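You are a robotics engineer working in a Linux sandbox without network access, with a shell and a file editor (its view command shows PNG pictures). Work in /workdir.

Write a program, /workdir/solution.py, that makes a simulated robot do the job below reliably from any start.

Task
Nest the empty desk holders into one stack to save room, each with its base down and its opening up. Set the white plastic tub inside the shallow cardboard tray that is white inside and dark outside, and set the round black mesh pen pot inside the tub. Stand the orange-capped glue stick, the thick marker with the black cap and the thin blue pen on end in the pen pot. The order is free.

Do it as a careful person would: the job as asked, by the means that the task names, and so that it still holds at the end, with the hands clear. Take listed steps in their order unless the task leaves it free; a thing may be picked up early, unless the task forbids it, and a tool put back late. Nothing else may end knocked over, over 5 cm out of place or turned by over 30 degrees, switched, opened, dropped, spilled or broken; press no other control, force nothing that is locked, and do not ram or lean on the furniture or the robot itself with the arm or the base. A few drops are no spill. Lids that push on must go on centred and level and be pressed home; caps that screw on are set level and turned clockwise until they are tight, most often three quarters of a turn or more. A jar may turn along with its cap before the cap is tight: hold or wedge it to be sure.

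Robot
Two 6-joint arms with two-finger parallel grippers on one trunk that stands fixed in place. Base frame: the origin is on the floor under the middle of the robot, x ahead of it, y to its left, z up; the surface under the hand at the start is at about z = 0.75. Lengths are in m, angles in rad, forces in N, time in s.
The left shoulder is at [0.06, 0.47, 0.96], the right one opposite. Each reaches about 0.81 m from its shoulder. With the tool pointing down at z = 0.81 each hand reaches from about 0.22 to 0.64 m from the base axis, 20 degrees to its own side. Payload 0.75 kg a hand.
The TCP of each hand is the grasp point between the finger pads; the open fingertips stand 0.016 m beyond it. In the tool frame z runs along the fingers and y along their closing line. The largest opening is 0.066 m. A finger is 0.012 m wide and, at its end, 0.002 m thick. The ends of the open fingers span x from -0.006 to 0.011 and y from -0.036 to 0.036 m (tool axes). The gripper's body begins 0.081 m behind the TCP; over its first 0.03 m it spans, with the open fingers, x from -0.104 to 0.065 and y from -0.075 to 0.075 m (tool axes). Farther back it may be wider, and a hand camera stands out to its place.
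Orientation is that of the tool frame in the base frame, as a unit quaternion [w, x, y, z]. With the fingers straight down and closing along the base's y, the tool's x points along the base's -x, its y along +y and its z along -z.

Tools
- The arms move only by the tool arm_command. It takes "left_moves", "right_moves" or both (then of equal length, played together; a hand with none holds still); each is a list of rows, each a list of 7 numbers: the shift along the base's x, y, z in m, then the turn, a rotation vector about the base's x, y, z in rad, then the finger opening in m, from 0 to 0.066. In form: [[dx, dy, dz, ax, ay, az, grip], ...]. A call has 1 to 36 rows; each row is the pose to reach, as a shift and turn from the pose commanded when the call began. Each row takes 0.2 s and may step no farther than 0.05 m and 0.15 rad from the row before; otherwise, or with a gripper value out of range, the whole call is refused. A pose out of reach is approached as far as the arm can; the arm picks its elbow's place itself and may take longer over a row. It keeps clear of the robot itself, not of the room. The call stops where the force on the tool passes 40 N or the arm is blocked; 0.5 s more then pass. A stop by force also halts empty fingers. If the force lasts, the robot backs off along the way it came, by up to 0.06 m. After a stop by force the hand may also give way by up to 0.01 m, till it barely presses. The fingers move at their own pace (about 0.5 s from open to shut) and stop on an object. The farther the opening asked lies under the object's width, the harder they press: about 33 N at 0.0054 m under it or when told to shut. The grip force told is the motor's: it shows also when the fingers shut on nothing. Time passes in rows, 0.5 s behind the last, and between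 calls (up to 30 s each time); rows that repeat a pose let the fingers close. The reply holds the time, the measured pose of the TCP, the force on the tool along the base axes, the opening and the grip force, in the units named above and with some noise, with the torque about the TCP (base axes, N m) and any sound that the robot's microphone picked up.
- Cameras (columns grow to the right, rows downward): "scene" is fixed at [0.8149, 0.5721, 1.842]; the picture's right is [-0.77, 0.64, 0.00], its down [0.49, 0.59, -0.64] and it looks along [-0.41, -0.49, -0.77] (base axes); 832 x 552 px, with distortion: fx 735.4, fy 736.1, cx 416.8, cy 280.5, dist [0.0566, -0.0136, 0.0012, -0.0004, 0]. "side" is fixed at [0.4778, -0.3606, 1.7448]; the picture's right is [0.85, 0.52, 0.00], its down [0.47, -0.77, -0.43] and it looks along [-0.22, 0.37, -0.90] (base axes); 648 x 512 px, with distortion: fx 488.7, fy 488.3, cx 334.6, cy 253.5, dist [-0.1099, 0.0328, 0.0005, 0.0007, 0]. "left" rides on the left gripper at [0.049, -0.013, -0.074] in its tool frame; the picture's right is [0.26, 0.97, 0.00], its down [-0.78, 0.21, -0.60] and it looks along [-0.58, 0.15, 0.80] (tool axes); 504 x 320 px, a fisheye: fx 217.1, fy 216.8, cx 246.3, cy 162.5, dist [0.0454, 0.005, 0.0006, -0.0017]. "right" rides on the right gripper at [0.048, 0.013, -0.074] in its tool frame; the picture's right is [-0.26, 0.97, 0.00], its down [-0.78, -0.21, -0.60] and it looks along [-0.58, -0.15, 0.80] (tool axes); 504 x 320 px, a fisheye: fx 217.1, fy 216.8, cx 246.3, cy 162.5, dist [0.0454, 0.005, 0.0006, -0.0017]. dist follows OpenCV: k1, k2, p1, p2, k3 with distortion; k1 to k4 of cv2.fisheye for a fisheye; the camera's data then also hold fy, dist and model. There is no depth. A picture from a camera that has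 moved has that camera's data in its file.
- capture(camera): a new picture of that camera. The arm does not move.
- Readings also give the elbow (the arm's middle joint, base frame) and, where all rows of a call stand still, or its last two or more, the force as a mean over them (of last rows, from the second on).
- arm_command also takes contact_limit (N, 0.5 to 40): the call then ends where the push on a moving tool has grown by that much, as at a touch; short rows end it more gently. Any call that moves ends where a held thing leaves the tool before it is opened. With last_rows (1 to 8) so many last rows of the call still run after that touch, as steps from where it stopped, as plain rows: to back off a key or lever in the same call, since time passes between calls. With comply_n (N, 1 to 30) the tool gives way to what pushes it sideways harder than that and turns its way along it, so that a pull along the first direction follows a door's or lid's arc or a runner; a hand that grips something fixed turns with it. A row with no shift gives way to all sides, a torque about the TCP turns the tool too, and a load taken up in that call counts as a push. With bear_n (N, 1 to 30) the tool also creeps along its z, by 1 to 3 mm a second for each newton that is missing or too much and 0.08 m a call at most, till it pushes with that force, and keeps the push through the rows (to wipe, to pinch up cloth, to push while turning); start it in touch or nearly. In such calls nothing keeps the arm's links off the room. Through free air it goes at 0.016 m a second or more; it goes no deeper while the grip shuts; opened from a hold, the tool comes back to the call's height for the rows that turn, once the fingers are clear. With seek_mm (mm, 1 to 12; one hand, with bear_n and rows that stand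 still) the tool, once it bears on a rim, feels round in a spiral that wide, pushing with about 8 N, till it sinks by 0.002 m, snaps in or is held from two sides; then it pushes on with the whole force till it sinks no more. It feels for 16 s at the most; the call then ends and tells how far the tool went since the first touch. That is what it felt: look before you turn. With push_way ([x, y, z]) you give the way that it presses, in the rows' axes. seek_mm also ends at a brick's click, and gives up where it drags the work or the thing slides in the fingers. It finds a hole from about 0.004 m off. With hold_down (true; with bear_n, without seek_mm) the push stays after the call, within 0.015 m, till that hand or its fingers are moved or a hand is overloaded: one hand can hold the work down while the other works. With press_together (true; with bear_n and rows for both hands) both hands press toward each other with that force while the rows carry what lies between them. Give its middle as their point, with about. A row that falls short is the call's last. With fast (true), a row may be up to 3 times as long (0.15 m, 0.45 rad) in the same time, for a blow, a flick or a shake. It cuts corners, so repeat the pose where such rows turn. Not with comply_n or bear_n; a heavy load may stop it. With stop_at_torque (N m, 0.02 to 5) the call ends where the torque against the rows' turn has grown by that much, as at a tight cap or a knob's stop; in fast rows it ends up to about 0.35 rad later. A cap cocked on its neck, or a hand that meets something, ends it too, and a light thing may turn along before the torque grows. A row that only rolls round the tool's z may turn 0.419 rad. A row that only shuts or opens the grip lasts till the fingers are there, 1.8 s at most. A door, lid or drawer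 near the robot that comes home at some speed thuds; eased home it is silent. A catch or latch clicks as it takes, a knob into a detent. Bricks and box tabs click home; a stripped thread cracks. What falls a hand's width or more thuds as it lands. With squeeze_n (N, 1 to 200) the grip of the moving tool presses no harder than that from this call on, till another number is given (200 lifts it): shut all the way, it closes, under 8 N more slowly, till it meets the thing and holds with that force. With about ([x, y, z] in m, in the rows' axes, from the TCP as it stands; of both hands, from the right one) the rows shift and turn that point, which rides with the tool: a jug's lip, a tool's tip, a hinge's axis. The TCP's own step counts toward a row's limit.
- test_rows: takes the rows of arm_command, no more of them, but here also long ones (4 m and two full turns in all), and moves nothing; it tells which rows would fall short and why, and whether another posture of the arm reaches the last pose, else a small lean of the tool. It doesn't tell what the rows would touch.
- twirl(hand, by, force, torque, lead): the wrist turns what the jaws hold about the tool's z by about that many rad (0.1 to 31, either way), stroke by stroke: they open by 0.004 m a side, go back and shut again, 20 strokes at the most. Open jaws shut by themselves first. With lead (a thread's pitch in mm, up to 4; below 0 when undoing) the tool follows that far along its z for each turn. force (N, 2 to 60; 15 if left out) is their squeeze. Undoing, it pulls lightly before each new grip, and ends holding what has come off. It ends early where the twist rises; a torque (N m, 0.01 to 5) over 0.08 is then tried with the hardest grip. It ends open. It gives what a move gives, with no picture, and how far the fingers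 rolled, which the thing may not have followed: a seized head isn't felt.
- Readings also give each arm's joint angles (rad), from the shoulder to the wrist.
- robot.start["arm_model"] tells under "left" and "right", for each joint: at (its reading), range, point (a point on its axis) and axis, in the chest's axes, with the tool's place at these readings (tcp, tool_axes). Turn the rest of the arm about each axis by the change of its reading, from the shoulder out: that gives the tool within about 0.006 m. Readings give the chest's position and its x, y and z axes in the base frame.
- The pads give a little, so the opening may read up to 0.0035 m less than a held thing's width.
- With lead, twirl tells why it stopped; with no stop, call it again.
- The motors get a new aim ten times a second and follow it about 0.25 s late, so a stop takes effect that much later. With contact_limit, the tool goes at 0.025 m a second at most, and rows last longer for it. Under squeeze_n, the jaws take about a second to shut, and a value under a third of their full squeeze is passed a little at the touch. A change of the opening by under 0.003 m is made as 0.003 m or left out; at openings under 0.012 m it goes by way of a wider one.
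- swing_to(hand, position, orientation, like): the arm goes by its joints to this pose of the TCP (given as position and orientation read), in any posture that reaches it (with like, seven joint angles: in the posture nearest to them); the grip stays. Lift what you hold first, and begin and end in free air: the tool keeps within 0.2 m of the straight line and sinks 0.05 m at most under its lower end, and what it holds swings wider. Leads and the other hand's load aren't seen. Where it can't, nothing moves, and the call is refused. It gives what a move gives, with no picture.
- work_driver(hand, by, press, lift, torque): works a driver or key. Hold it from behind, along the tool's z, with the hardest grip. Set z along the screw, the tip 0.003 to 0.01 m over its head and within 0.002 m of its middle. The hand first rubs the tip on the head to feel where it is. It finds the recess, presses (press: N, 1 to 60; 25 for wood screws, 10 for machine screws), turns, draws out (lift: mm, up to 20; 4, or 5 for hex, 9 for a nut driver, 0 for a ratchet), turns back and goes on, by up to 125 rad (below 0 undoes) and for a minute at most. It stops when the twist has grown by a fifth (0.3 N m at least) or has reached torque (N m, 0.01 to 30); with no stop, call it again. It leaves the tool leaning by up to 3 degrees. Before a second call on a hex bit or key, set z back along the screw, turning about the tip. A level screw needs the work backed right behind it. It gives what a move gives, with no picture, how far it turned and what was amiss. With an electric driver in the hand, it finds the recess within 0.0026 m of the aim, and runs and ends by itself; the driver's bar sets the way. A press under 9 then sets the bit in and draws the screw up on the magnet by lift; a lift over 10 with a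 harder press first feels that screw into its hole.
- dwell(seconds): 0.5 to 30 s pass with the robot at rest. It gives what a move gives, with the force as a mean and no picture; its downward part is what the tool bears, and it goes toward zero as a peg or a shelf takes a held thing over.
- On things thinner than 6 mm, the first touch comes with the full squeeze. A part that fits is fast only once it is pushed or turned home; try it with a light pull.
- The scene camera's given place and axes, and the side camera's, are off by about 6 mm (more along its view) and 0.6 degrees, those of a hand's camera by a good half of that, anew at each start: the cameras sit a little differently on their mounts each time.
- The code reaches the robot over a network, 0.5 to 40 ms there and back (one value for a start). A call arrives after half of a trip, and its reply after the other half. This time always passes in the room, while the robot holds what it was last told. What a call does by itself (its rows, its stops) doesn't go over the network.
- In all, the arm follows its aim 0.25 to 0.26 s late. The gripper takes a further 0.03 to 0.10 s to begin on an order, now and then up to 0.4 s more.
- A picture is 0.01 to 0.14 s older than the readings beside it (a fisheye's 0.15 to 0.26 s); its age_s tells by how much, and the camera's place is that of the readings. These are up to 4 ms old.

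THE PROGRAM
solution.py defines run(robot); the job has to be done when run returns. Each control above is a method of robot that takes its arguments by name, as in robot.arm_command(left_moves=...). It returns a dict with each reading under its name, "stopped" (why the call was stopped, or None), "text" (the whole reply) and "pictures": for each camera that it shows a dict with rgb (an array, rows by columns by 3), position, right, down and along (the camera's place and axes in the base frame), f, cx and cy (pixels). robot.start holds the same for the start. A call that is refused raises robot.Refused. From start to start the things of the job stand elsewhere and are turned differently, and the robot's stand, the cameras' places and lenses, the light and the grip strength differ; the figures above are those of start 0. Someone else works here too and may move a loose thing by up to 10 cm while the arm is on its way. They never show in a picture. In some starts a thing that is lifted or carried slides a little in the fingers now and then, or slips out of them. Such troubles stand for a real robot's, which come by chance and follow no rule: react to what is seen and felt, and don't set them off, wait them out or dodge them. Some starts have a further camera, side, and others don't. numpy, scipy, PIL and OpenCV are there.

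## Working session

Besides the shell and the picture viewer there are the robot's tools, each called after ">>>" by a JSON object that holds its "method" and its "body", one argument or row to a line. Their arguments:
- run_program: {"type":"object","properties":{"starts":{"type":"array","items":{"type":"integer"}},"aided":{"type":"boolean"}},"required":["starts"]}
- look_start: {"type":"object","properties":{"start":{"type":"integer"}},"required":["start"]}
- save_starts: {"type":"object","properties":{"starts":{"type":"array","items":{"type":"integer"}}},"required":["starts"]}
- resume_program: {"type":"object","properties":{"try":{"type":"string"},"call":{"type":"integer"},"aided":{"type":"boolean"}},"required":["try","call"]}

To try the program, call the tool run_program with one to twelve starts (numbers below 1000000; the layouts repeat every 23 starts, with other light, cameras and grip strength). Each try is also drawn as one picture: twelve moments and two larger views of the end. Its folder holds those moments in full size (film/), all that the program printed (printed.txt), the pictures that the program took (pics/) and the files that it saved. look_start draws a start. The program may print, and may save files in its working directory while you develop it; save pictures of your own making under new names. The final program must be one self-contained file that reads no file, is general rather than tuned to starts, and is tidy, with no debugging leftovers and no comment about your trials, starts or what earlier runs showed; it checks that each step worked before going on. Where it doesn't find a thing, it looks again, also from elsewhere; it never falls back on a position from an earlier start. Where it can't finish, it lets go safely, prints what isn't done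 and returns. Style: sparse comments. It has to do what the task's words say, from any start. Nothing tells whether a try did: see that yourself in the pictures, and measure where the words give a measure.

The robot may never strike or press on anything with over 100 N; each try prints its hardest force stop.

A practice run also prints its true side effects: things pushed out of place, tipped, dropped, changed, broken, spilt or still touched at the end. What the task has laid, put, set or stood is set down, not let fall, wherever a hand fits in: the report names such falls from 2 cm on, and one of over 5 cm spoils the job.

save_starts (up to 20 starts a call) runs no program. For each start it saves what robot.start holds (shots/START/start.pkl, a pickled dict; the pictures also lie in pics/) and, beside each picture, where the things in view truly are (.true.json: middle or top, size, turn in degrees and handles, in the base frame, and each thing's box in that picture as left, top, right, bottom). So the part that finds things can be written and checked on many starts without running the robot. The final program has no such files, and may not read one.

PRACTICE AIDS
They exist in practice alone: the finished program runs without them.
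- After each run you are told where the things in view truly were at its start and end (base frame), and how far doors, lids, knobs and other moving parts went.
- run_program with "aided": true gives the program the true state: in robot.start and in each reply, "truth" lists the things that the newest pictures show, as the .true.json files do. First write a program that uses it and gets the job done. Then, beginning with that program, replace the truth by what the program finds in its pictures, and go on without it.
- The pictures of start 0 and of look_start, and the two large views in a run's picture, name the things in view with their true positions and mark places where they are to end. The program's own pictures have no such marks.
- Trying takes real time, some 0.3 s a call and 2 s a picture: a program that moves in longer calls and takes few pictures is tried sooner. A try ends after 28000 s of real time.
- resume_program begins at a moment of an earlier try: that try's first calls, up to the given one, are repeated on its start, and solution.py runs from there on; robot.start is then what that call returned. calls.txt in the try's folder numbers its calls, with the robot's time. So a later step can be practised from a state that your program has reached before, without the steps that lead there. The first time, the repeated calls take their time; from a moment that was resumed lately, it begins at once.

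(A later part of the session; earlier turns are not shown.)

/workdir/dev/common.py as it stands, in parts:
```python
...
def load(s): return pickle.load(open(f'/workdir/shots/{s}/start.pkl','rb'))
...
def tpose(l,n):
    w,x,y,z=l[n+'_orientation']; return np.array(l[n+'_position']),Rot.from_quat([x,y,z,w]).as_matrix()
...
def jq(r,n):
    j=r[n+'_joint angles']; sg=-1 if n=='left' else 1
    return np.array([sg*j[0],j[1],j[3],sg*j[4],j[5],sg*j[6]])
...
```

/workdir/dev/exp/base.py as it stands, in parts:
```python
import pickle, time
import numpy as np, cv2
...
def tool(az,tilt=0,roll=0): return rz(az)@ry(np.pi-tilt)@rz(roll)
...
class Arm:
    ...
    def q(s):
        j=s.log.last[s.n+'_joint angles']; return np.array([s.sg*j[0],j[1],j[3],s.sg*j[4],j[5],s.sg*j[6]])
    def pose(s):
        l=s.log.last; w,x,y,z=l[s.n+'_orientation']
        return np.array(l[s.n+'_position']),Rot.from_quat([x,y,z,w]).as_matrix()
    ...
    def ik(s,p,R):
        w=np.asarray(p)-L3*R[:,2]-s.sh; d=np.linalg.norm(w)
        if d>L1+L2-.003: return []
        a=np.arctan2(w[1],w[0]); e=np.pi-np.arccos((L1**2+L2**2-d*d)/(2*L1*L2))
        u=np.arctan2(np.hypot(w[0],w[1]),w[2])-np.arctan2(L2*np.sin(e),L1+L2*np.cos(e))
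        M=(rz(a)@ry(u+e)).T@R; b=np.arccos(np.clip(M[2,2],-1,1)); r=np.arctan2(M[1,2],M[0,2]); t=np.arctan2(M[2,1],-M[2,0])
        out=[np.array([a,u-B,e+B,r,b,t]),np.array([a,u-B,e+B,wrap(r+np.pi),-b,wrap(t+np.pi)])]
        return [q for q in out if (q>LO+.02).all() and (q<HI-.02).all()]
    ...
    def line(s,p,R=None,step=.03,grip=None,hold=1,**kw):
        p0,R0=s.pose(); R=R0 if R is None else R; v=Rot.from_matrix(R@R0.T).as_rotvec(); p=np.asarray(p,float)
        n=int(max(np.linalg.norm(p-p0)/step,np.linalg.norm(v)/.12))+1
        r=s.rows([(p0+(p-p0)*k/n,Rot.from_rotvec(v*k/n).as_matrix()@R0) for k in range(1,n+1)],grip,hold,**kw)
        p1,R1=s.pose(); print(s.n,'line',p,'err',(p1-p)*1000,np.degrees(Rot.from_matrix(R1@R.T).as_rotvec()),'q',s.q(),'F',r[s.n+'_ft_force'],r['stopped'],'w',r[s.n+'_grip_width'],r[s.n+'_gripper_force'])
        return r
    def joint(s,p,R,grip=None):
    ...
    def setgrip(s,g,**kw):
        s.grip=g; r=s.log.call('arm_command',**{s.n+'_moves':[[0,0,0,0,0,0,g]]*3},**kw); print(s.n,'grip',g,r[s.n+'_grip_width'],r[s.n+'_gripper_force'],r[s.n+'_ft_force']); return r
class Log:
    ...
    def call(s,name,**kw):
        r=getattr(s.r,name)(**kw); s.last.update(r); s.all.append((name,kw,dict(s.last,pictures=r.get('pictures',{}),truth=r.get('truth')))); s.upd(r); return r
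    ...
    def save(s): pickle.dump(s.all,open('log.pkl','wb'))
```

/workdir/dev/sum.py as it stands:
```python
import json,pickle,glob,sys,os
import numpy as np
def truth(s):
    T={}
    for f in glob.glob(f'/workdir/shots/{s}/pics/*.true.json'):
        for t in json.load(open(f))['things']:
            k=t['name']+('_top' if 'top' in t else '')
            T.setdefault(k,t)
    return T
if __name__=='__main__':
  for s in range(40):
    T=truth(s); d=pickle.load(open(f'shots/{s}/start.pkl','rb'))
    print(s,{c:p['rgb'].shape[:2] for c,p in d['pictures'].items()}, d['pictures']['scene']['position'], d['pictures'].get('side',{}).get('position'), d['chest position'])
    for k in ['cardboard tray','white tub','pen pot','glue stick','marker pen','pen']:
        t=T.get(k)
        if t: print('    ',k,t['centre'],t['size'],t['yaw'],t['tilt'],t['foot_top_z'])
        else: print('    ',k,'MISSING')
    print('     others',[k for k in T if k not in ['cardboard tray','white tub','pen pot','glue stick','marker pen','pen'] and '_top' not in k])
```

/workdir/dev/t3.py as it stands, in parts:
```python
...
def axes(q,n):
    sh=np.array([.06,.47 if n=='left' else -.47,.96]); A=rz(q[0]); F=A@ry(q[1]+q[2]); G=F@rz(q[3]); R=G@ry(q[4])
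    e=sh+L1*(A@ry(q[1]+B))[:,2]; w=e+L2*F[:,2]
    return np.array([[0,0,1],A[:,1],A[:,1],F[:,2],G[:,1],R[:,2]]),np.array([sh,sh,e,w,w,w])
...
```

```bash
cd /workdir
cd dev; cat > t4.py <<'E'
from common import *
sys.path.insert(0,'exp'); from base import Arm,tool
class Lg: last=None
for run,n in [('004_start3','left'),('004_start13','left'),('004_start20','right')]:
    L=pickle.load(open(f'/workdir/runs/{run}/log.pkl','rb')); a=Arm(None,n,Lg)
    p,R=tpose(L[0][2],n); R=tool(0); p=p+[0.002,0,0.0]; qc=jq(L[0][2],n); qm=qc
    print(run,n)
    for nm,kw,r in L:
        if n+'_moves' in kw:
            rows=np.array(kw[n+'_moves']); sol=lambda row:min(a.ik(p+row[:3],Rot.from_rotvec(row[3:6]).as_matrix()@R) or [qc*np.nan],key=lambda q:abs(q-jq(r,n)).max())
            q1=sol(rows[-1]); p=p+rows[-1,:3]; R=Rot.from_rotvec(rows[-1,3:6]).as_matrix()@R
            print(np.array2string(np.degrees(q1-qc),precision=0,formatter={'float':lambda v:'%5.0f'%v}),np.array2string(np.degrees(q1-jq(r,n)),formatter={'float':lambda v:'%5.2f'%v}),r[n+'_ft_force'],r[n+'_wrist_torque']); qc=q1
E
python3 t4.py | head -56
```

```text
004_start3 left
[   -9   -12    16    -4     4    -9] [ 0.23 -0.96  0.87  0.06 -0.57  0.22] [14.8, -6.0, 3.3] [-0.05, -0.36, 0.02]
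[  -30    25   -32     5    -2   -10] [ 0.06  0.06  0.39  0.07 -1.12 -0.04] [-11.6, 17.0, -7.8] [0.03, 0.15, -0.01]
[   35     5     6   -10    12    14] [ 0.25  0.45  0.19 -0.12  0.10  0.35] [3.1, -2.2, 4.5] [-0.02, -0.44, 0.1]
[   -3   -12    14    10   -24    77] [-0.03 -1.53  0.33  0.36 -1.18  0.04] [16.3, -7.2, 2.5] [0.14, 0.3, 0.05]
[    8   -18    35   -31   -39    27] [ 0.07 -0.90  0.43 -0.49 -1.40  0.55] [14.6, -5.4, 0.9] [0.15, 0.33, -0.23]
[  -18    16   -11   -18   -20   -17] [-0.00  0.80 -0.85 -0.96 -1.00  0.63] [-12.3, 9.2, 0.9] [0.12, 0.24, -0.37]
[   -9    13   -37    43    40    88] [ 0.19 -0.24  0.60 -0.18 -1.86  0.64] [-14.6, 14.9, -7.1] [-0.37, -0.21, 0.06]
[   -1    -1     1     3    -1     4] [ 0.07 -1.41  1.27 -0.10 -1.89  0.46] [12.2, -10.8, 4.9] [0.2, 0.37, 0.05]
[    7   -13    30    31   -19   -51] [ 0.26 -1.42  0.87  1.53 -1.71 -1.52] [14.4, -12.0, -0.1] [0.19, 0.34, 0.2]
[    7    11   -19   -13    23  -128] [ 0.26  0.98 -1.14 -0.01 -0.29 -0.50] [-16.6, 8.9, -5.3] [-0.14, -0.38, -0.18]
[    8     8   -13   -13    13  -129] [ 0.31  0.28 -0.48 -0.40 -0.85 -0.20] [-18.5, 7.8, -4.7] [0.01, -0.38, -0.12]
[    1     0    -0    -2     0   -19] [ 0.21  0.23 -0.38 -0.25 -0.88 -0.53] [-20.1, 6.4, -5.1] [-0.01, -0.34, -0.07]
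[   -4   -15    13    -1     3    67] [ 0.20 -1.64  0.65 -0.51 -0.81  0.77] [17.4, -7.1, 1.4] [-0.2, -0.33, 0.06]
[  -16    10     1    28    11   -28] [ 0.12  0.47  0.52  0.14 -0.85 -0.47] [0.9, -1.1, 5.0] [-0.43, -0.1, -0.17]
[    4   -17    30   -14   -59   108] [ 0.36 -0.96  0.27 -0.00 -1.11  0.07] [13.1, -10.9, -3.1] [0.34, 0.25, 0.02]
[  -12    -7    -1   -11    30   -24] [ 0.05 -0.87 -0.39 -0.20 -0.85 -0.12] [1.5, -0.1, -10.6] [-0.27, -0.26, -0.06]
[   13    -8   -25    -2    32    13] [ 0.63 -1.50  0.00 -0.29 -0.60  0.59] [-0.8, -0.7, -10.1] [-0.12, -0.38, 0.06]
[   44   -11    19    -1    -8    45] [ 0.20 -0.99  0.84  0.15 -1.26  0.21] [13.7, 1.2, 7.0] [0.05, 0.4, 0.03]
004_start13 left
[  -11    -2    -9    -5    19   -11] [-0.29 -1.25  0.38 -0.21 -0.71 -0.18] [1.4, 0.4, -7.6] [-0.06, -0.4, 0.02]
[  -31    25   -32     5    -2   -10] [ 0.10 -0.47  0.56 -0.20 -0.93  0.34] [-8.1, 14.0, -6.6] [0.27, 0.32, -0.06]
[   36     5     7   -10    13    15] [ 0.43  0.45  0.29 -0.23 -0.60  0.43] [-5.0, 0.8, 0.8] [-0.02, -0.37, 0.11]
[   -3   -11    13    10   -25    77] [-0.13 -1.51  0.17  0.22 -0.71  0.35] [16.1, -7.0, 2.3] [0.08, 0.35, 0.02]
[    8   -18    35   -30   -38    27] [-0.14 -0.95  0.39 -0.64 -1.30  0.49] [13.4, -4.1, 0.0] [0.13, 0.3, -0.21]
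[  -18    16   -11   -19   -20   -17] [-0.02  0.27 -0.61 -0.86 -0.68  0.68] [-9.5, 7.5, 1.6] [0.11, 0.22, -0.33]
[   -9    12   -37    43    41    87] [-0.06 -0.31 -0.00  0.06 -0.97  0.12] [-11.9, 13.2, -4.7] [-0.31, -0.23, 0.11]
[   -1    -1     1     4    -1     4] [-0.02 -1.28  1.17  0.09 -1.79  0.25] [1.8, -1.2, 2.2] [0.18, 0.29, 0.07]
[    7   -12    30    31   -19   -51] [ 0.09 -1.22  0.44  1.56 -1.02 -1.73] [11.5, -9.9, -0.8] [0.23, 0.26, 0.18]
[    8    11   -19   -14    22  -128] [ 0.42  0.09 -0.23  0.02 -0.41 -0.14] [-11.0, 6.2, -2.2] [-0.14, -0.25, -0.12]
[    8     8   -13   -13    13  -129] [ 0.30 -0.30  0.05 -0.34 -0.89 -0.06] [-8.7, 3.3, -0.2] [0.18, 0.13, -0.03]
[    1     0    -0    -2    -0   -19] [ 0.23 -0.62  0.54 -0.30 -1.20  0.02] [-17.0, 6.0, -4.0] [-0.05, -0.35, -0.03]
[   -3   -16    13    -1     3    67] [ 0.25 -1.99  0.98 -0.38 -0.80  0.79] [15.5, -7.1, 0.5] [-0.22, -0.29, 0.05]
[  -16    10     1    28    12   -29] [ 0.07 -0.15  0.75  0.12 -0.78 -0.32] [-0.1, 1.3, 3.4] [-0.34, -0.15, -0.13]
[    4   -17    29   -15   -58   109] [ 0.36 -1.41  0.27 -0.19 -0.75  0.25] [10.1, -9.5, -2.0] [0.32, 0.25, 0.03]
[  -12    -6    -1   -10    30   -25] [ 0.04 -1.51  0.53 -0.58 -1.01  0.12] [0.7, -0.5, -9.1] [-0.22, -0.3, -0.1]
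[   13    -8   -24    -2    32    13] [ 0.78 -1.95  0.56 -0.46 -0.16  0.71] [0.5, -1.3, -7.3] [-0.15, -0.34, 0.03]
[   45   -10    18    -1    -7    45] [-0.04 -0.75  0.42  0.24 -0.60 -0.14] [10.4, 0.1, 6.1] [0.02, 0.36, -0.01]
004_start20 right
[  -63   -53    52     1    -0   -62] [ 0.00 -0.61  1.69 -0.17 -2.05 -0.08] [13.0, 0.0, 3.8] [-0.14, -0.33, -0.06]
[   40    15   -22     4    15    40] [ 0.39  0.79  0.82  0.05 -1.46  0.32] [-10.1, -7.6, -9.2] [0.12, -0.37, 0.01]
[   25    25   -22    -5   -10     4] [ 0.25  0.45  0.45 -0.39 -1.67  0.10] [-9.2, -15.9, -6.8] [-0.29, 0.26, 0.02]
[  -24   -20    46    -0   -27    -4] [-0.23  0.32  0.33 -0.33 -2.13  0.09] [11.4, 8.6, 1.4] [-0.12, 0.32, -0.05]
[   -2    16   -41     2    25   -82] [-0.12 -0.11  1.27 -0.45 -2.20 -0.39] [-15.4, -7.4, -8.1] [0.08, -0.38, -0.1]
[    8    -8    26    12   -46    21] [ 0.19 -1.34  1.40  0.12 -2.28  0.05] [14.9, 9.9, 1.7] [-0.34, 0.25, 0.16]
[    5     8   -14    -7     6  -131] [-0.02  0.09  1.30  0.67 -2.74 -1.05] [-11.3, -12.3, -5.3] [0.26, -0.24, -0.07]
[   -3     4   -13    -5    25   143] [-0.07  0.05  0.98 -0.46 -1.79  0.59] [-13.9, -11.1, -6.9] [0.18, -0.32, 0.05]
[   -4     2    -9    -1    20   134] [-0.52 -0.22  1.21  0.40 -1.53  0.30] [-14.5, -10.1, -7.7] [0.2, -0.19, 0.01]
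[   22    -4    21   -13   -25   -54] [-0.05 -1.66  1.23 -0.36 -1.43 -0.15] [11.1, 17.0, 1.6] [-0.24, 0.26, -0.18]
[  -11   -15    -6    14    27   -55] [-0.07 -2.08  1.99 -0.33 -2.04 -0.03] [-1.7, 0.7, -8.8] [0.17, -0.32, -0.1]
[  -67   -21    32    -1   -11   -27] [ 0.47 -0.40  1.95 -0.64 -2.78  0.57] [11.3, -1.9, 6.4] [0.12, 0.37, -0.04]
```

```bash
cd /workdir; python3 - <<'E'
s=open('dev/exp/base.py').read()
s=s.replace("import pickle, time","import pickle, time, builtins\n_f=open('dbg.txt','w')\ndef print(*a): builtins.print(*a,file=_f,flush=True)")
open('dev/exp/base.py','w').write(s)
E
cat > dev/exp/e3.py <<'E'
def run(robot):
    g=Log(robot); L=Arm(robot,'left',g); R=Arm(robot,'right',g)
    def raw(d,n=1,**kw):
        p0=L.pose()[0]; q0=L.q(); r=g.call('arm_command',left_moves=[[*(np.array(d)*(k+1)/n),0,0,0,L.grip] for k in range(n)],**kw)
        print('cmd',np.array(d)*1000,'moved',((L.pose()[0]-p0)*1000).round(1),'dq',np.degrees(L.q()-q0).round(2),'z',L.pose()[0][2],r['left_ft_force'],r['stopped'],r['t']); return r
    try:
        L.joint([.33,.36,.9],tool(0)); L.setgrip(.02)
        for ax in (2,0,1):
            for s in (-1,1,-1):
                for k in range(4):
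                    d=np.zeros(3); d[ax]=s*.004; raw(d)
            raw([0,0,0]); d=np.zeros(3); d[ax]=.016; raw(d)
        for lim in (3,6,10):
            L.line([.33,.37,.83],tool(0)); L.line([.33,.37,.80],tool(0)); L.line([.33,.37,.785],tool(0))
            r=raw([0,0,-.04],8,contact_limit=lim); print(r['text'][:600]); raw([0,0,0]); raw([0,0,.003]);raw([0,0,.003]);raw([0,0,.003]);raw([0,0,.003])
        L.line([.33,.37,.83],tool(0)); L.line([.33,.37,.80],tool(0)); L.line([.33,.37,.785],tool(0))
        for k in range(10): raw([0,0,-.003])
        L.line([.33,.37,.9],tool(0))
    finally: g.save()
E
cat dev/exp/base.py dev/exp/e3.py > solution.py
```

```text
(no output)
```

>>> {"method": "run_program", "body": {
  "starts": [7],
  "aided": true
}}

```text
start 7: the program ran to its end; ended at 73 s after 85 calls; force stops 1, the hardest at 40 N; side effects: none; picture: runs/005_start7/film.png
truly, at the start (base frame, m): white tub middle [0.392, -0.231, 0.8], turned 179.0 degrees; cardboard tray top [0.426, -0.031, 0.751], turned -91.0 degrees; pen pot middle [0.356, 0.249, 0.799], turned -8.0 degrees; white tub top [0.392, -0.231, 0.753], turned 179.0 degrees; glue stick middle [0.485, 0.279, 0.798], turned -54.0 degrees; pen pot top [0.356, 0.249, 0.754], turned -8.0 degrees; marker pen middle [0.574, 0.131, 0.759], turned -7.0 degrees; pen middle [0.432, 0.259, 0.755], turned -91.0 degrees; cardboard tray middle [0.418, -0.028, 0.773], turned -91.0 degrees; rubber stamp middle [0.469, 0.368, 0.789], turned -101.0 degrees; loose job slip middle [0.285, 0.422, 0.751], its own corners [[0.251, 0.476, 0.75], [0.245, 0.371, 0.75], [0.319, 0.367, 0.75], [0.325, 0.472, 0.75]], 100% lying open; slip pad middle [0.587, 0.266, 0.754], turned -86.0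 degrees; ink pad middle [0.441, 0.477, 0.757], turned -89.0 degrees; ink pad lid middle [0.515, 0.479, 0.755], turned to 178.0 degrees (shut 0.0, open 178.0); loose order slip middle [0.595, 0.4, 0.75], its own corners [[0.558, 0.453, 0.75], [0.558, 0.348, 0.75], [0.631, 0.348, 0.75], [0.632, 0.453, 0.75]], 100% lying open
truly, at the end (base frame, m): white tub middle [0.392, -0.231, 0.8], turned 179.0 degrees; cardboard tray top [0.426, -0.031, 0.751], turned -91.0 degrees; pen pot middle [0.356, 0.249, 0.799], turned -8.0 degrees; white tub top [0.392, -0.231, 0.753], turned 179.0 degrees; glue stick middle [0.485, 0.279, 0.798], turned -54.0 degrees; pen pot top [0.356, 0.249, 0.754], turned -8.0 degrees; marker pen middle [0.574, 0.131, 0.759], turned -7.0 degrees; pen middle [0.432, 0.259, 0.755], turned -91.0 degrees; loose job slip middle [0.284, 0.422, 0.751], its own corners [[0.251, 0.477, 0.75], [0.243, 0.373, 0.75], [0.317, 0.367, 0.75], [0.324, 0.472, 0.75]], 100% lying open; rubber stamp middle [0.469, 0.368, 0.789], turned -101.0 degrees; ink pad middle [0.441, 0.477, 0.757], turned -89.0 degrees; ink pad lid middle [0.515, 0.479, 0.755], turned to 178.0 degrees (shut 0.0, open 178.0); cardboard tray middle [0.418, -0.028, 0.773], turned -91.0 degrees; loose order slip middle [0.595, 0.4, 0.75], its own corners [[0.558, 0.453, 0.75], [0.558, 0.348, 0.75], [0.631, 0.348, 0.75], [0.632, 0.453, 0.75]], 100% lying open; slip pad middle [0.587, 0.266, 0.754], turned -86.0 degrees
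truly, parts that move: ink pad lid turns from 0 (shut) to 178 (open) degrees: 178 at the start, 178 to 178 on the way, 178 at the end
```

```bash
cd /workdir; cut -c1-150 runs/005_start7/dbg.txt | grep -v '^right\|^left_\|^chest' | sed 's/  */ /g'
```

```text
left joint [0.33 0.36 0.9 ] err [ 0.3 -0.6 -0.1] [0.1146 1.0313 0.2292] q [-0.386 -0.052 2.197 -0.005 1.014 -0.386] F [14.0, -6.6, -0.7] None
left grip 0.02 0.0196 0.0 [14.4, -5.7, -1.3]
cmd [ 0. 0. -4.] moved [-0.6 0.1 -1.9] dq [ 0.11 0. 0.52 -0.11 -0.63 0. ] z 0.8976 [10.2, -4.6, -1.6] None 3.9
cmd [ 0. 0. -4.] moved [ 0.8 -0.2 -1.4] dq [ 0.11 -0.11 0.23 -0.17 -0.8 0.23] z 0.8962 [7.3, -4.0, 3.0] None 4.6
cmd [ 0. 0. -4.] moved [ 1. -0.2 -1.2] dq [ 0. 0. 0.29 0. -0.8 0.06] z 0.895 [3.2, -2.7, 6.5] None 5.3
cmd [ 0. 0. -4.] moved [-0.7 0.4 -2.6] dq [ 0. 0. 0.57 0. -0.8 0. ] z 0.8924 [2.5, -0.6, 7.9] None 6.1
cmd [0. 0. 4.] moved [-1.2 0.5 0. ] dq [0. 0. 0. 0. 0.29 0. ] z 0.8924 [0.3, 0.1, -0.1] None 6.8
cmd [0. 0. 4.] moved [-2.3 1.1 0.1] dq [0. 0. 0. 0. 0.74 0. ] z 0.8925 [-1.7, -1.2, -5.3] None 7.6
cmd [0. 0. 4.] moved [-2.3 0.7 0.4] dq [ 0. 0.11 -0.06 0. 0.86 0. ] z 0.8929 [-3.1, 0.6, -9.0] None 8.3
cmd [0. 0. 4.] moved [0. 0.6 2.5] dq [ 0.11 -0.11 -0.4 0. 0.92 0.11] z 0.8954 [-0.9, -0.5, -11.5] None 9.0
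cmd [ 0. 0. -4.] moved [ 1.6 -0.8 0. ] dq [ 0. 0. 0. 0. -0.4 0. ] z 0.8954 [2.5, -0.9, -3.6] None 9.8
cmd [ 0. 0. -4.] moved [ 2.9 -1.3 0.2] dq [ 0. -0.06 0. 0. -0.97 0. ] z 0.8956 [5.0, -1.1, 2.5] None 10.5
cmd [ 0. 0. -4.] moved [ 0.9 -0.3 -1.2] dq [ 0. 0. 0.17 0. -0.74 0. ] z 0.8944 [4.0, -2.2, 5.3] None 11.3
cmd [ 0. 0. -4.] moved [ 0.3 0. -2.7] dq [ 0. 0.06 0.52 0. -0.97 0. ] z 0.8917 [1.7, -0.7, 7.6] None 12.0
cmd [0 0 0] moved [ 0. 0. -0.1] dq [0. 0.11 0. 0. 0. 0. ] z 0.8916 [1.6, -0.8, 7.8] None 12.8
cmd [ 0. 0. 16.] moved [-6.5 2.8 3. ] dq [ 0. -0.17 -0.4 0. 2.92 0. ] z 0.8946 [-1.3, 0.1, -10.6] None 13.5
cmd [-4. 0. 0.] moved [ 0.2 -1.1 2.7] dq [-0.11 -0.63 0. 0. 0.06 -0.11] z 0.8973 [9.8, -2.2, -6.5] None 14.2
cmd [-4. 0. 0.] moved [-1.6 -0.7 2.1] dq [-0.29 -0.57 0.17 0. 0. -0.17] z 0.8994 [14.6, -4.1, -3.4] None 15.0
cmd [-4. 0. 0.] moved [-4.4 0.2 0.7] dq [-0.34 -0.92 0.8 0. -0.06 -0.29] z 0.9001 [14.2, -5.2, -3.0] None 15.7
cmd [-4. 0. 0.] moved [-4.1 -0.5 -0.5] dq [-0.4 -0.52 0.69 0.06 0. -0.63] z 0.8996 [14.3, -4.9, -2.8] None 16.7
cmd [4. 0. 0.] moved [-0.1 -0.2 0.3] dq [-0.06 -0.06 0. 0.11 0. -0.11] z 0.8999 [0.1, -2.1, -4.3] None 17.4
cmd [4. 0. 0.] moved [2.7 0.7 2. ] dq [ 0.29 0. -0.4 0. 0.06 0.23] z 0.9019 [-8.4, 2.1, -5.7] None 18.1
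cmd [4. 0. 0.] moved [ 4.2 -0.8 2.3] dq [ 0.17 0.17 -0.69 0. 0.11 0.17] z 0.9042 [-13.8, 4.4, -1.9] None 18.9
cmd [4. 0. 0.] moved [ 4.2 0.6 -0.3] dq [ 0.4 0.57 -0.57 0. 0. 0.4 ] z 0.9039 [-12.8, 4.4, -1.8] None 19.6
cmd [-4. 0. 0.] moved [0.2 0. 0. ] dq [ 0. 0. -0.11 0. 0. 0.11] z 0.9039 [-0.5, 1.6, -0.3] None 20.4
cmd [-4. 0. 0.] moved [-2.4 -0.8 -1.1] dq [-0.29 0. 0.29 0. -0.11 -0.17] z 0.9028 [10.6, -3.2, -1.2] None 21.1
cmd [-4. 0. 0.] moved [-5.1 0.3 -2.9] dq [-0.4 -0.06 0.8 0. 0. -0.4 ] z 0.8999 [15.0, -5.0, -2.0] None 21.9
cmd [-4. 0. 0.] moved [-4.8 0.5 -0.6] dq [-0.17 -0.63 0.8 0. 0. -0.34] z 0.8993 [14.1, -4.6, -2.3] None 22.6
cmd [0 0 0] moved [-0.2 -0.1 0. ] dq [-0.11 0. 0. 0. 0. 0. ] z 0.8993 [14.4, -5.4, -0.5] None 23.3
cmd [16. 0. 0.] moved [12.3 0. 5. ] dq [ 0.97 0.69 -1.89 0. 0.11 0.92] z 0.9043 [-12.9, 3.6, -2.2] None 24.1
cmd [ 0. -4. 0.] moved [ 1.4 -2.8 0.1] dq [-0.4 0.34 -0.4 0. 0. -0.4 ] z 0.9044 [-10.6, 5.7, -2.2] None 24.8
cmd [ 0. -4. 0.] moved [ 0.3 -3.4 0. ] dq [-0.57 0.29 -0.29 0. 0. -0.57] z 0.9044 [-12.4, 5.3, -3.4] None 25.6
cmd [ 0. -4. 0.] moved [ 0.3 -3.9 -0.4] dq [-0.69 0.4 -0.4 0. 0. -0.74] z 0.904 [-11.0, 6.9, -3.0] None 26.3
cmd [ 0. -4. 0.] moved [ 0.4 -4.1 -0.2] dq [-0.74 0.4 -0.4 0. 0. -0.69] z 0.9038 [-11.2, 5.7, -1.8] None 27.1
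cmd [0. 4. 0.] moved [ 0.9 1.9 -0.3] dq [0.4 0. 0. 0. 0. 0.29] z 0.9035 [-3.2, 0.1, -0.1] None 27.8
cmd [0. 4. 0.] moved [1.2 2.6 0.1] dq [0.52 0. 0. 0. 0. 0.63] z 0.9036 [3.4, -3.3, 1.4] None 28.5
cmd [0. 4. 0.] moved [-0.3 3.9 -1.4] dq [0.69 0.11 0.29 0. 0. 0.69] z 0.9022 [8.2, -5.5, 0.9] None 29.3
cmd [0. 4. 0.] moved [ 0.8 4.1 -0.8] dq [0.8 0. 0.11 0. 0. 0.8 ] z 0.9014 [9.4, -4.8, 1.1] None 30.0
cmd [ 0. -4. 0.] moved [-1.1 -1.7 -0.1] dq [-0.29 0. 0.11 0. 0. -0.29] z 0.9013 [3.7, 0.4, -0.6] None 30.8
cmd [ 0. -4. 0.] moved [-1.3 -3.1 0.3] dq [-0.69 -0.11 0. 0. 0. -0.69] z 0.9016 [-2.0, 1.7, -2.5] None 31.5
cmd [ 0. -4. 0.] moved [-1.8 -4.2 -0.1] dq [-0.92 0. 0. 0. 0. -0.92] z 0.9015 [-9.4, 5.1, -3.2] None 32.2
cmd [ 0. -4. 0.] moved [ 0.9 -4.5 2.4] dq [-0.69 0. -0.52 0. 0.11 -0.69] z 0.9039 [-11.3, 7.1, -3.1] None 33.0
cmd [0 0 0] moved [ 0. -0.1 0.1] dq [0. 0. 0. 0. 0. 0.] z 0.904 [-10.9, 6.0, -2.5] None 33.7
cmd [ 0. 16. 0.] moved [ 2.7 12.3 -2.3] dq [2.41 0.11 0.4 0. 0. 2.41] z 0.9017 [10.2, -5.0, 0.7] None 34.5
left line [0.33 0.37 0.83] err [-0.7 0.8 6. ] [-0.5729 -0.9167 0.2292] q [-0.349 0.066 2.327 -0.007 0.731 -0.346] F [2.5, -1.0, 7.6] None w 0.01
left line [0.33 0.37 0.8 ] err [0.9 0.6 0.3] [-0.1146 0. -0.2292] q [-0.349 0.185 2.334 -0.005 0.623 -0.34 ] F [4.1, -2.2, 7.5] None w 0.0196 
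left line [0.33 0.37 0.785] err [0.8 0.4 0.1] [-0.1146 0. -0.2292] q [-0.351 0.234 2.34 -0.005 0.567 -0.34 ] F [4.1, 0.3, 7.1] None w 0.019
cmd [ 0. 0. -40.] moved [ 0.4 -1. -19. ] dq [ 0. 3.67 0.23 -0.29 -4.01 0.46] z 0.7661 [2.0, -1.2, 4.1] stopped in row 6 (left hand): the fo
t: 39.6
cmd [0 0 0] moved [0. 0. 0.] dq [0. 0. 0. 0. 0. 0.] z 0.7661 [2.2, -2.1, 3.3] None 40.4
cmd [0. 0. 3.] moved [-0.1 0.1 0.1] dq [0. 0. 0. 0. 0.11 0. ] z 0.7662 [5.5, -2.3, -7.3] None 41.1
cmd [0. 0. 3.] moved [-2.3 1. 0.3] dq [ 0. -0.06 0. 0. 0.8 0. ] z 0.7665 [6.3, -2.9, -11.0] None 41.9
cmd [0. 0. 3.] moved [-1. 0.8 2.7] dq [ 0. -0.52 0. 0.17 0.8 -0.17] z 0.7692 [3.7, -1.1, -11.6] None 42.6
cmd [0. 0. 3.] moved [ 0. -0.2 3. ] dq [ 0. -0.57 0. 0. 0.63 0. ] z 0.7722 [4.7, -1.5, -12.3] None 43.4
left line [0.33 0.37 0.83] err [-2.9 0.6 0. ] [0.3438 0.4584 0.1146] q [-0.358 0.093 2.318 0.003 0.742 -0.361] F [-2.4, -0.7, -12.1] None w 0.01
left line [0.33 0.37 0.8 ] err [ 7.6 -3.6 11. ] [-0.9166 -1.9478 -0. ] q [-0.356 0.152 2.328 -0.003 0.623 -0.353] F [-1.3, 1.6, 6.0] None w 0.01
left line [0.33 0.37 0.785] err [ 1.5 -0.2 0.4] [ 0.2292 -0.1146 -0.2292] q [-0.356 0.236 2.337 0.009 0.571 -0.36 ] F [2.3, 0.0, 6.8] None w 0.
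cmd [ 0. 0. -40.] moved [ 1.1 -0.4 -19. ] dq [ 0. 3.67 0.11 -0.23 -4.13 0.4 ] z 0.7664 [2.9, -2.0, 2.3] stopped in row 6 (left hand): the fo
t: 48.4
cmd [0 0 0] moved [0. 0. 0.] dq [0. 0. 0. 0. 0. 0.] z 0.7664 [3.2, -1.7, 2.8] None 49.1
cmd [0. 0. 3.] moved [-0.2 0.1 0.1] dq [0.11 0. 0. 0. 0.11 0. ] z 0.7665 [1.6, -1.4, -6.5] None 49.8
cmd [0. 0. 3.] moved [-2.1 0.9 0.1] dq [ 0. -0.11 0. 0. 0.69 0. ] z 0.7666 [7.4, -3.2, -11.3] None 50.6
cmd [0. 0. 3.] moved [-1.4 0.6 2.6] dq [ 0. -0.46 0. 0.11 0.92 0. ] z 0.7692 [4.7, -1.6, -11.1] None 51.3
cmd [0. 0. 3.] moved [-0.7 0.8 2.4] dq [ 0. -0.4 0. 0.11 0.69 -0.06] z 0.7716 [-0.3, 0.7, -11.6] None 52.1
left line [0.33 0.37 0.83] err [-0.1 1. -0.6] [0.3438 0.2292 0.1146] q [-0.354 0.098 2.314 0.007 0.735 -0.36 ] F [-0.7, 0.0, -12.5] None w 0.019
left line [0.33 0.37 0.8 ] err [ 7.7 -3.7 11.9] [-1.0312 -2.0624 0.2292] q [-0.356 0.15 2.328 -0.005 0.625 -0.353] F [3.6, -0.1, 7.8] None w 0.01
left line [0.33 0.37 0.785] err [ 0.3 0.5 -0.2] [-0.1146 0. 0.1146] q [-0.351 0.234 2.344 -0.005 0.565 -0.349] F [1.9, 0.1, 5.9] None w 0.
cmd [ 0. 0. -40.] moved [ 0.4 -1.2 -18.5] dq [-0.17 3.61 0. -0.23 -3.78 0.17] z 0.7663 [1.7, -0.5, 3.7] stopped in row 6 (left hand): the fo
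t: 56.9
cmd [0 0 0] moved [0. 0. 0.] dq [0. 0. 0. 0. 0. 0.] z 0.7663 [2.2, -0.9, 2.9] None 57.6
cmd [0. 0. 3.] moved [-0.2 0.2 0.1] dq [0. 0. 0. 0. 0.11 0. ] z 0.7664 [1.6, -0.3, -6.8] None 58.4
cmd [0. 0. 3.] moved [-2.9 0.9 0.2] dq [0. 0. 0. 0. 0.8 0. ] z 0.7666 [5.4, -2.8, -11.4] None 59.2
cmd [0. 0. 3.] moved [-0.7 0.4 3. ] dq [ 0. -0.63 0. 0.34 0.8 -0.4 ] z 0.7696 [4.0, -0.9, -11.4] None 60.0
cmd [0. 0. 3.] moved [-0.8 0.4 2.5] dq [ 0. -0.46 0. 0. 0.69 0. ] z 0.7721 [1.1, -0.6, -12.3] None 60.7
left line [0.33 0.37 0.83] err [ 0.2 -0.9 -1.9] [0.3438 0.3438 0.1146] q [-0.36 0.105 2.311 0.003 0.733 -0.365] F [-0.4, 1.5, -12.2] None w 0.019
left line [0.33 0.37 0.8 ] err [ 7.4 -3.9 13.1] [-1.1457 -2.1769 0.1146] q [-0.354 0.145 2.33 -0.01 0.625 -0.347] F [2.9, -1.8, 7.1] None w 0.01
left line [0.33 0.37 0.785] err [-0.7 1.3 0.9] [-0.1146 -0.3438 -0.3438] q [-0.353 0.227 2.351 -0. 0.56 -0.347] F [2.0, -1.4, 6.9] None w 0
cmd [ 0. 0. -3.] moved [-0.4 -0.3 -4. ] dq [ 0. 0.69 0. 0. -0.69 0. ] z 0.7819 [1.0, -0.9, 7.0] None 64.5
cmd [ 0. 0. -3.] moved [ 0.3 0.1 -2.5] dq [ 0. 0.52 0. 0. -0.52 0. ] z 0.7794 [0.8, -0.9, 7.0] None 65.2
cmd [ 0. 0. -3.] moved [ 0.5 -0.1 -2.7] dq [ 0. 0.57 0. 0. -0.57 0. ] z 0.7767 [2.4, -1.9, 7.2] None 65.9
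cmd [ 0. 0. -3.] moved [ 0.2 0. -3.3] dq [ 0.11 0.63 0.11 0. -0.8 0. ] z 0.7734 [4.8, -0.4, 6.7] None 66.7
cmd [ 0. 0. -3.] moved [-0.1 0.2 -3.7] dq [ 0. 0.8 0. 0. -0.69 0. ] z 0.7697 [2.3, -1.6, 7.6] None 67.4
cmd [ 0. 0. -3.] moved [ 0.3 0.2 -2.9] dq [ 0. 0.57 0. 0. -0.63 0. ] z 0.7668 [2.6, -2.7, 9.6] None 68.2
cmd [ 0. 0. -3.] moved [ 0.1 0. -0.1] dq [ 0. 0. 0. 0. -0.17 0. ] z 0.7667 [-0.3, 0.3, 22.0] None 68.9
cmd [ 0. 0. -3.] moved [ 0.1 -0.1 -0.1] dq [ 0. 0. 0. 0. -0.11 0.06] z 0.7666 [-4.7, 0.4, 29.6] None 69.7
cmd [ 0. 0. -3.] moved [-0.1 -0.1 0. ] dq [ 0.11 0. 0.06 -0.29 0. 0.63] z 0.7666 [0.9, -0.5, 5.7] stopped in row 1 (left hand): the force on
cmd [ 0. 0. -3.] moved [ 0.1 -0.1 0. ] dq [ 0. 0. 0. -0.11 -0.11 0.11] z 0.7666 [-1.8, 0.6, 15.8] None 71.4
left line [0.33 0.37 0.9 ] err [ -3.3 0. -12.7] [0.8021 1.1459 0.3438] q [-0.361 -0.042 2.238 0.005 0.972 -0.37 ] F [0.9, 1.0, -11.0] None w 0.0
```

```bash
cd /workdir
cd dev; cat > t5.py <<'E'
from common import *
sys.path.insert(0,'exp'); from base import Arm,tool
from t3 import axes
class Lg: last=None
def series(run,n,upto=999):
    L=pickle.load(open(f'/workdir/runs/{run}/log.pkl','rb')); out=[]
    for nm,kw,r in L[:upto]:
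        if n+'_moves' in kw:
            if r['stopped']: break
            out.append((np.array(kw[n+'_moves'])[-1],r))
    return L[0][2],out
for run,n in [('005_start7','left'),('004_start3','left'),('004_start13','left'),('004_start20','right'),('004_start24','right'),('004_start4','left')]:
    st,S=series(run,n); a=Arm(None,n,Lg)
    tau=[];JJ=[]
    for row,r in S:
        ax,pt=axes(jq(r,n),n); o,_=tpose(r,n); J=np.vstack([np.cross(ax,o-pt).T,ax.T]); JJ.append(J); tau.append(-J.T@np.r_[r[n+'_ft_force'],r[n+'_wrist_torque']])
    tau=np.array(tau)
    def errs(x):
        p,R=tpose(st,n); p=p+x[:3]; R=Rot.from_rotvec(x[3:6]).as_matrix()@tool(0); E=[]
        for (row,r),J in zip(S,JJ):
            p=p+row[:3]; R=Rot.from_rotvec(row[3:6]).as_matrix()@R; o,Rm=tpose(r,n)
            E.append(np.r_[p-o,Rot.from_matrix(R@Rm.T).as_rotvec()])
        return np.array(E)
    def res(x): return ((errs(x)-np.array([J@(t*x[6:12]+x[12:]) for J,t in zip(JJ,tau)]))*[1e3,1e3,1e3,300,300,300]).ravel()
    r=least_squares(lambda x:np.r_[res(x),x[12:]*100,x[3:6]*300],np.zeros(18),loss='soft_l1'); x=r.x
    print(run,n,'p0',(x[:3]*1e3).round(1),np.degrees(x[3:6]).round(2),'deg/Nm',np.degrees(x[6:12]).round(3),'sag',np.degrees(x[12:]).round(2),'res',abs(res(x).reshape(-1,6)).mean(0).round(2))
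    print('    tau pct',np.percentile(tau,10,axis=0).round(2),np.percentile(tau,90,axis=0).round(2))
    if run=='005_start7':
        E=errs(x); 
        for k in range(0,16): print(tau[k].round(2),np.degrees(np.linalg.solve(JJ[k],E[k])).round(2))
E
python3 t5.py
```

```text
005_start7 left p0 [ 2.3 -0.3  5.4] [-0.19  0.03  0.02] deg/Nm [ 0.036  0.315  0.072  0.142 -0.3    0.063] sag [ 0.13  0.02 -0.74 -0.05  0.25  0.21] res [1.47 0.74 2.82 0.5  1.17 0.29]
    tau pct [-0.43 -1.41 -5.01 -0.24 -2.25 -0.05] [0.39 1.96 4.99 0.33 2.76 0.1 ]
[ 0.26  0.32  5.03  0.09  2.69 -0.02] [ 0.3  -1.32  0.27 -0.17 -0.58  0.49]
[-0.04  0.16  4.91  0.07  2.7  -0.01] [ 0.35 -1.04 -0.14 -0.25  0.02  0.58]
[ 0.14  0.01  3.47 -0.01  2.01 -0.03] [ 0.33 -0.61 -0.16 -0.19 -0.24  0.53]
[ 0.28  1.04  3.42  0.12  1.3  -0.  ] [ 0.21 -0.12 -0.14 -0.02 -0.2   0.32]
[ 0.39  1.79  2.72  0.16  0.43 -0.01] [ 0.15  0.34 -0.03  0.03 -0.26  0.23]
[-0.06  2.13  2.56 -0.16  0.18 -0.05] [ 0.11  0.8  -0.25  0.05 -0.25  0.18]
[ 0.    0.37  0.45 -0.14  0.43 -0.06] [ 0.2   0.37 -0.67 -0.1   0.31  0.35]
[ 0.56 -1.24 -1.35  0.19  0.15 -0.05] [ 0.1  -0.16 -0.96  0.01  0.29  0.19]
[ 0.21 -2.42 -2.97  0.   -0.22 -0.03] [ 0.08 -0.68 -1.2   0.12  0.23  0.1 ]
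[ 0.23 -2.94 -2.64  0.06  0.32 -0.  ] [ 0.06 -0.99 -1.2  -0.04  0.23  0.17]
[ 0.02 -1.24 -0.28 -0.1   0.17 -0.05] [ 0.03 -0.57 -0.74  0.06 -0.24  0.09]
[-0.17  0.67  2.1  -0.23  0.63 -0.08] [ 0.1   0.03 -0.46 -0.02 -0.04  0.21]
[ 0.2   1.44  2.59  0.02  0.51 -0.05] [ 0.11  0.41 -0.26 -0.05 -0.26  0.23]
[ 0.03  1.93  2.16 -0.06 -0.02 -0.03] [ 0.03  0.76 -0.37  0.06 -0.09  0.09]
[ 0.06  2.01  2.21 -0.02 -0.01 -0.02] [ 0.03  0.75 -0.38  0.06 -0.07  0.09]
[ 0.13 -2.78 -2.71 -0.03  0.13 -0.02] [ 0.   -0.84 -1.55  0.04  0.59  0.06]
004_start3 left p0 [ 4.5 -0.3  6.4] [-0.21 -0.19  0.01] deg/Nm [ 0.163  0.011 -0.052 -0.247  0.012  2.996] sag [ 0.31 -0.5  -0.85  0.   -0.12  0.18] res [2.18 1.81 3.23 1.73 2.47 0.88]
    tau pct [-0.57 -2.53 -6.53 -0.3  -3.91 -0.1 ] [0.84 1.72 5.15 0.3  3.25 0.08]
004_start13 left p0 [4.6 1.1 4. ] [-0.07 -0.2   0.04] deg/Nm [ 0.206  0.279 -0.12   0.085  0.046  1.251] sag [ 0.45 -0.59 -0.59 -0.12 -0.07  0.46] res [1.85 1.47 2.41 1.43 1.38 0.93]
    tau pct [-0.39 -1.88 -5.3  -0.35 -3.24 -0.09] [0.76 0.78 4.26 0.27 2.58 0.09]
004_start20 right p0 [ 0.  -1.7  7.8] [ 0.28 -0.19 -0.  ] deg/Nm [ 0.411  0.105 -0.105  0.283  0.063  4.524] sag [-0.1  -0.79  0.43 -0.12 -0.86 -0.03] res [1.55 2.01 2.34 1.5  1.84 0.84]
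    tau pct [-0.53 -1.81 -5.58 -0.27 -3.38 -0.09] [0.4  0.21 4.89 0.25 2.96 0.08]
004_start24 right p0 [ 1.7 -0.1  6.7] [ 0.05 -0.26 -0.  ] deg/Nm [ 0.116 -0.282 -0.027 -0.133  0.036  2.072] sag [-0.06 -1.13 -0.07 -0.13 -0.32 -0.06] res [1.15 1.35 2.66 1.7  2.   0.75]
    tau pct [-0.74 -1.79 -5.43 -0.3  -3.45 -0.08] [0.05 0.2  4.72 0.29 2.76 0.04]
004_start4 left p0 [ 4.1 -1.2  5.3] [-0.16 -0.13  0.01] deg/Nm [-0.009  0.139 -0.088  0.085  0.039  3.185] sag [ 0.23 -0.4  -0.75 -0.09 -0.14  0.15] res [2.6  1.39 2.77 1.37 1.72 0.9 ]
    tau pct [-1.01 -1.56 -4.82 -0.34 -3.13 -0.08] [0.52 1.22 5.25 0.31 3.02 0.05]
```

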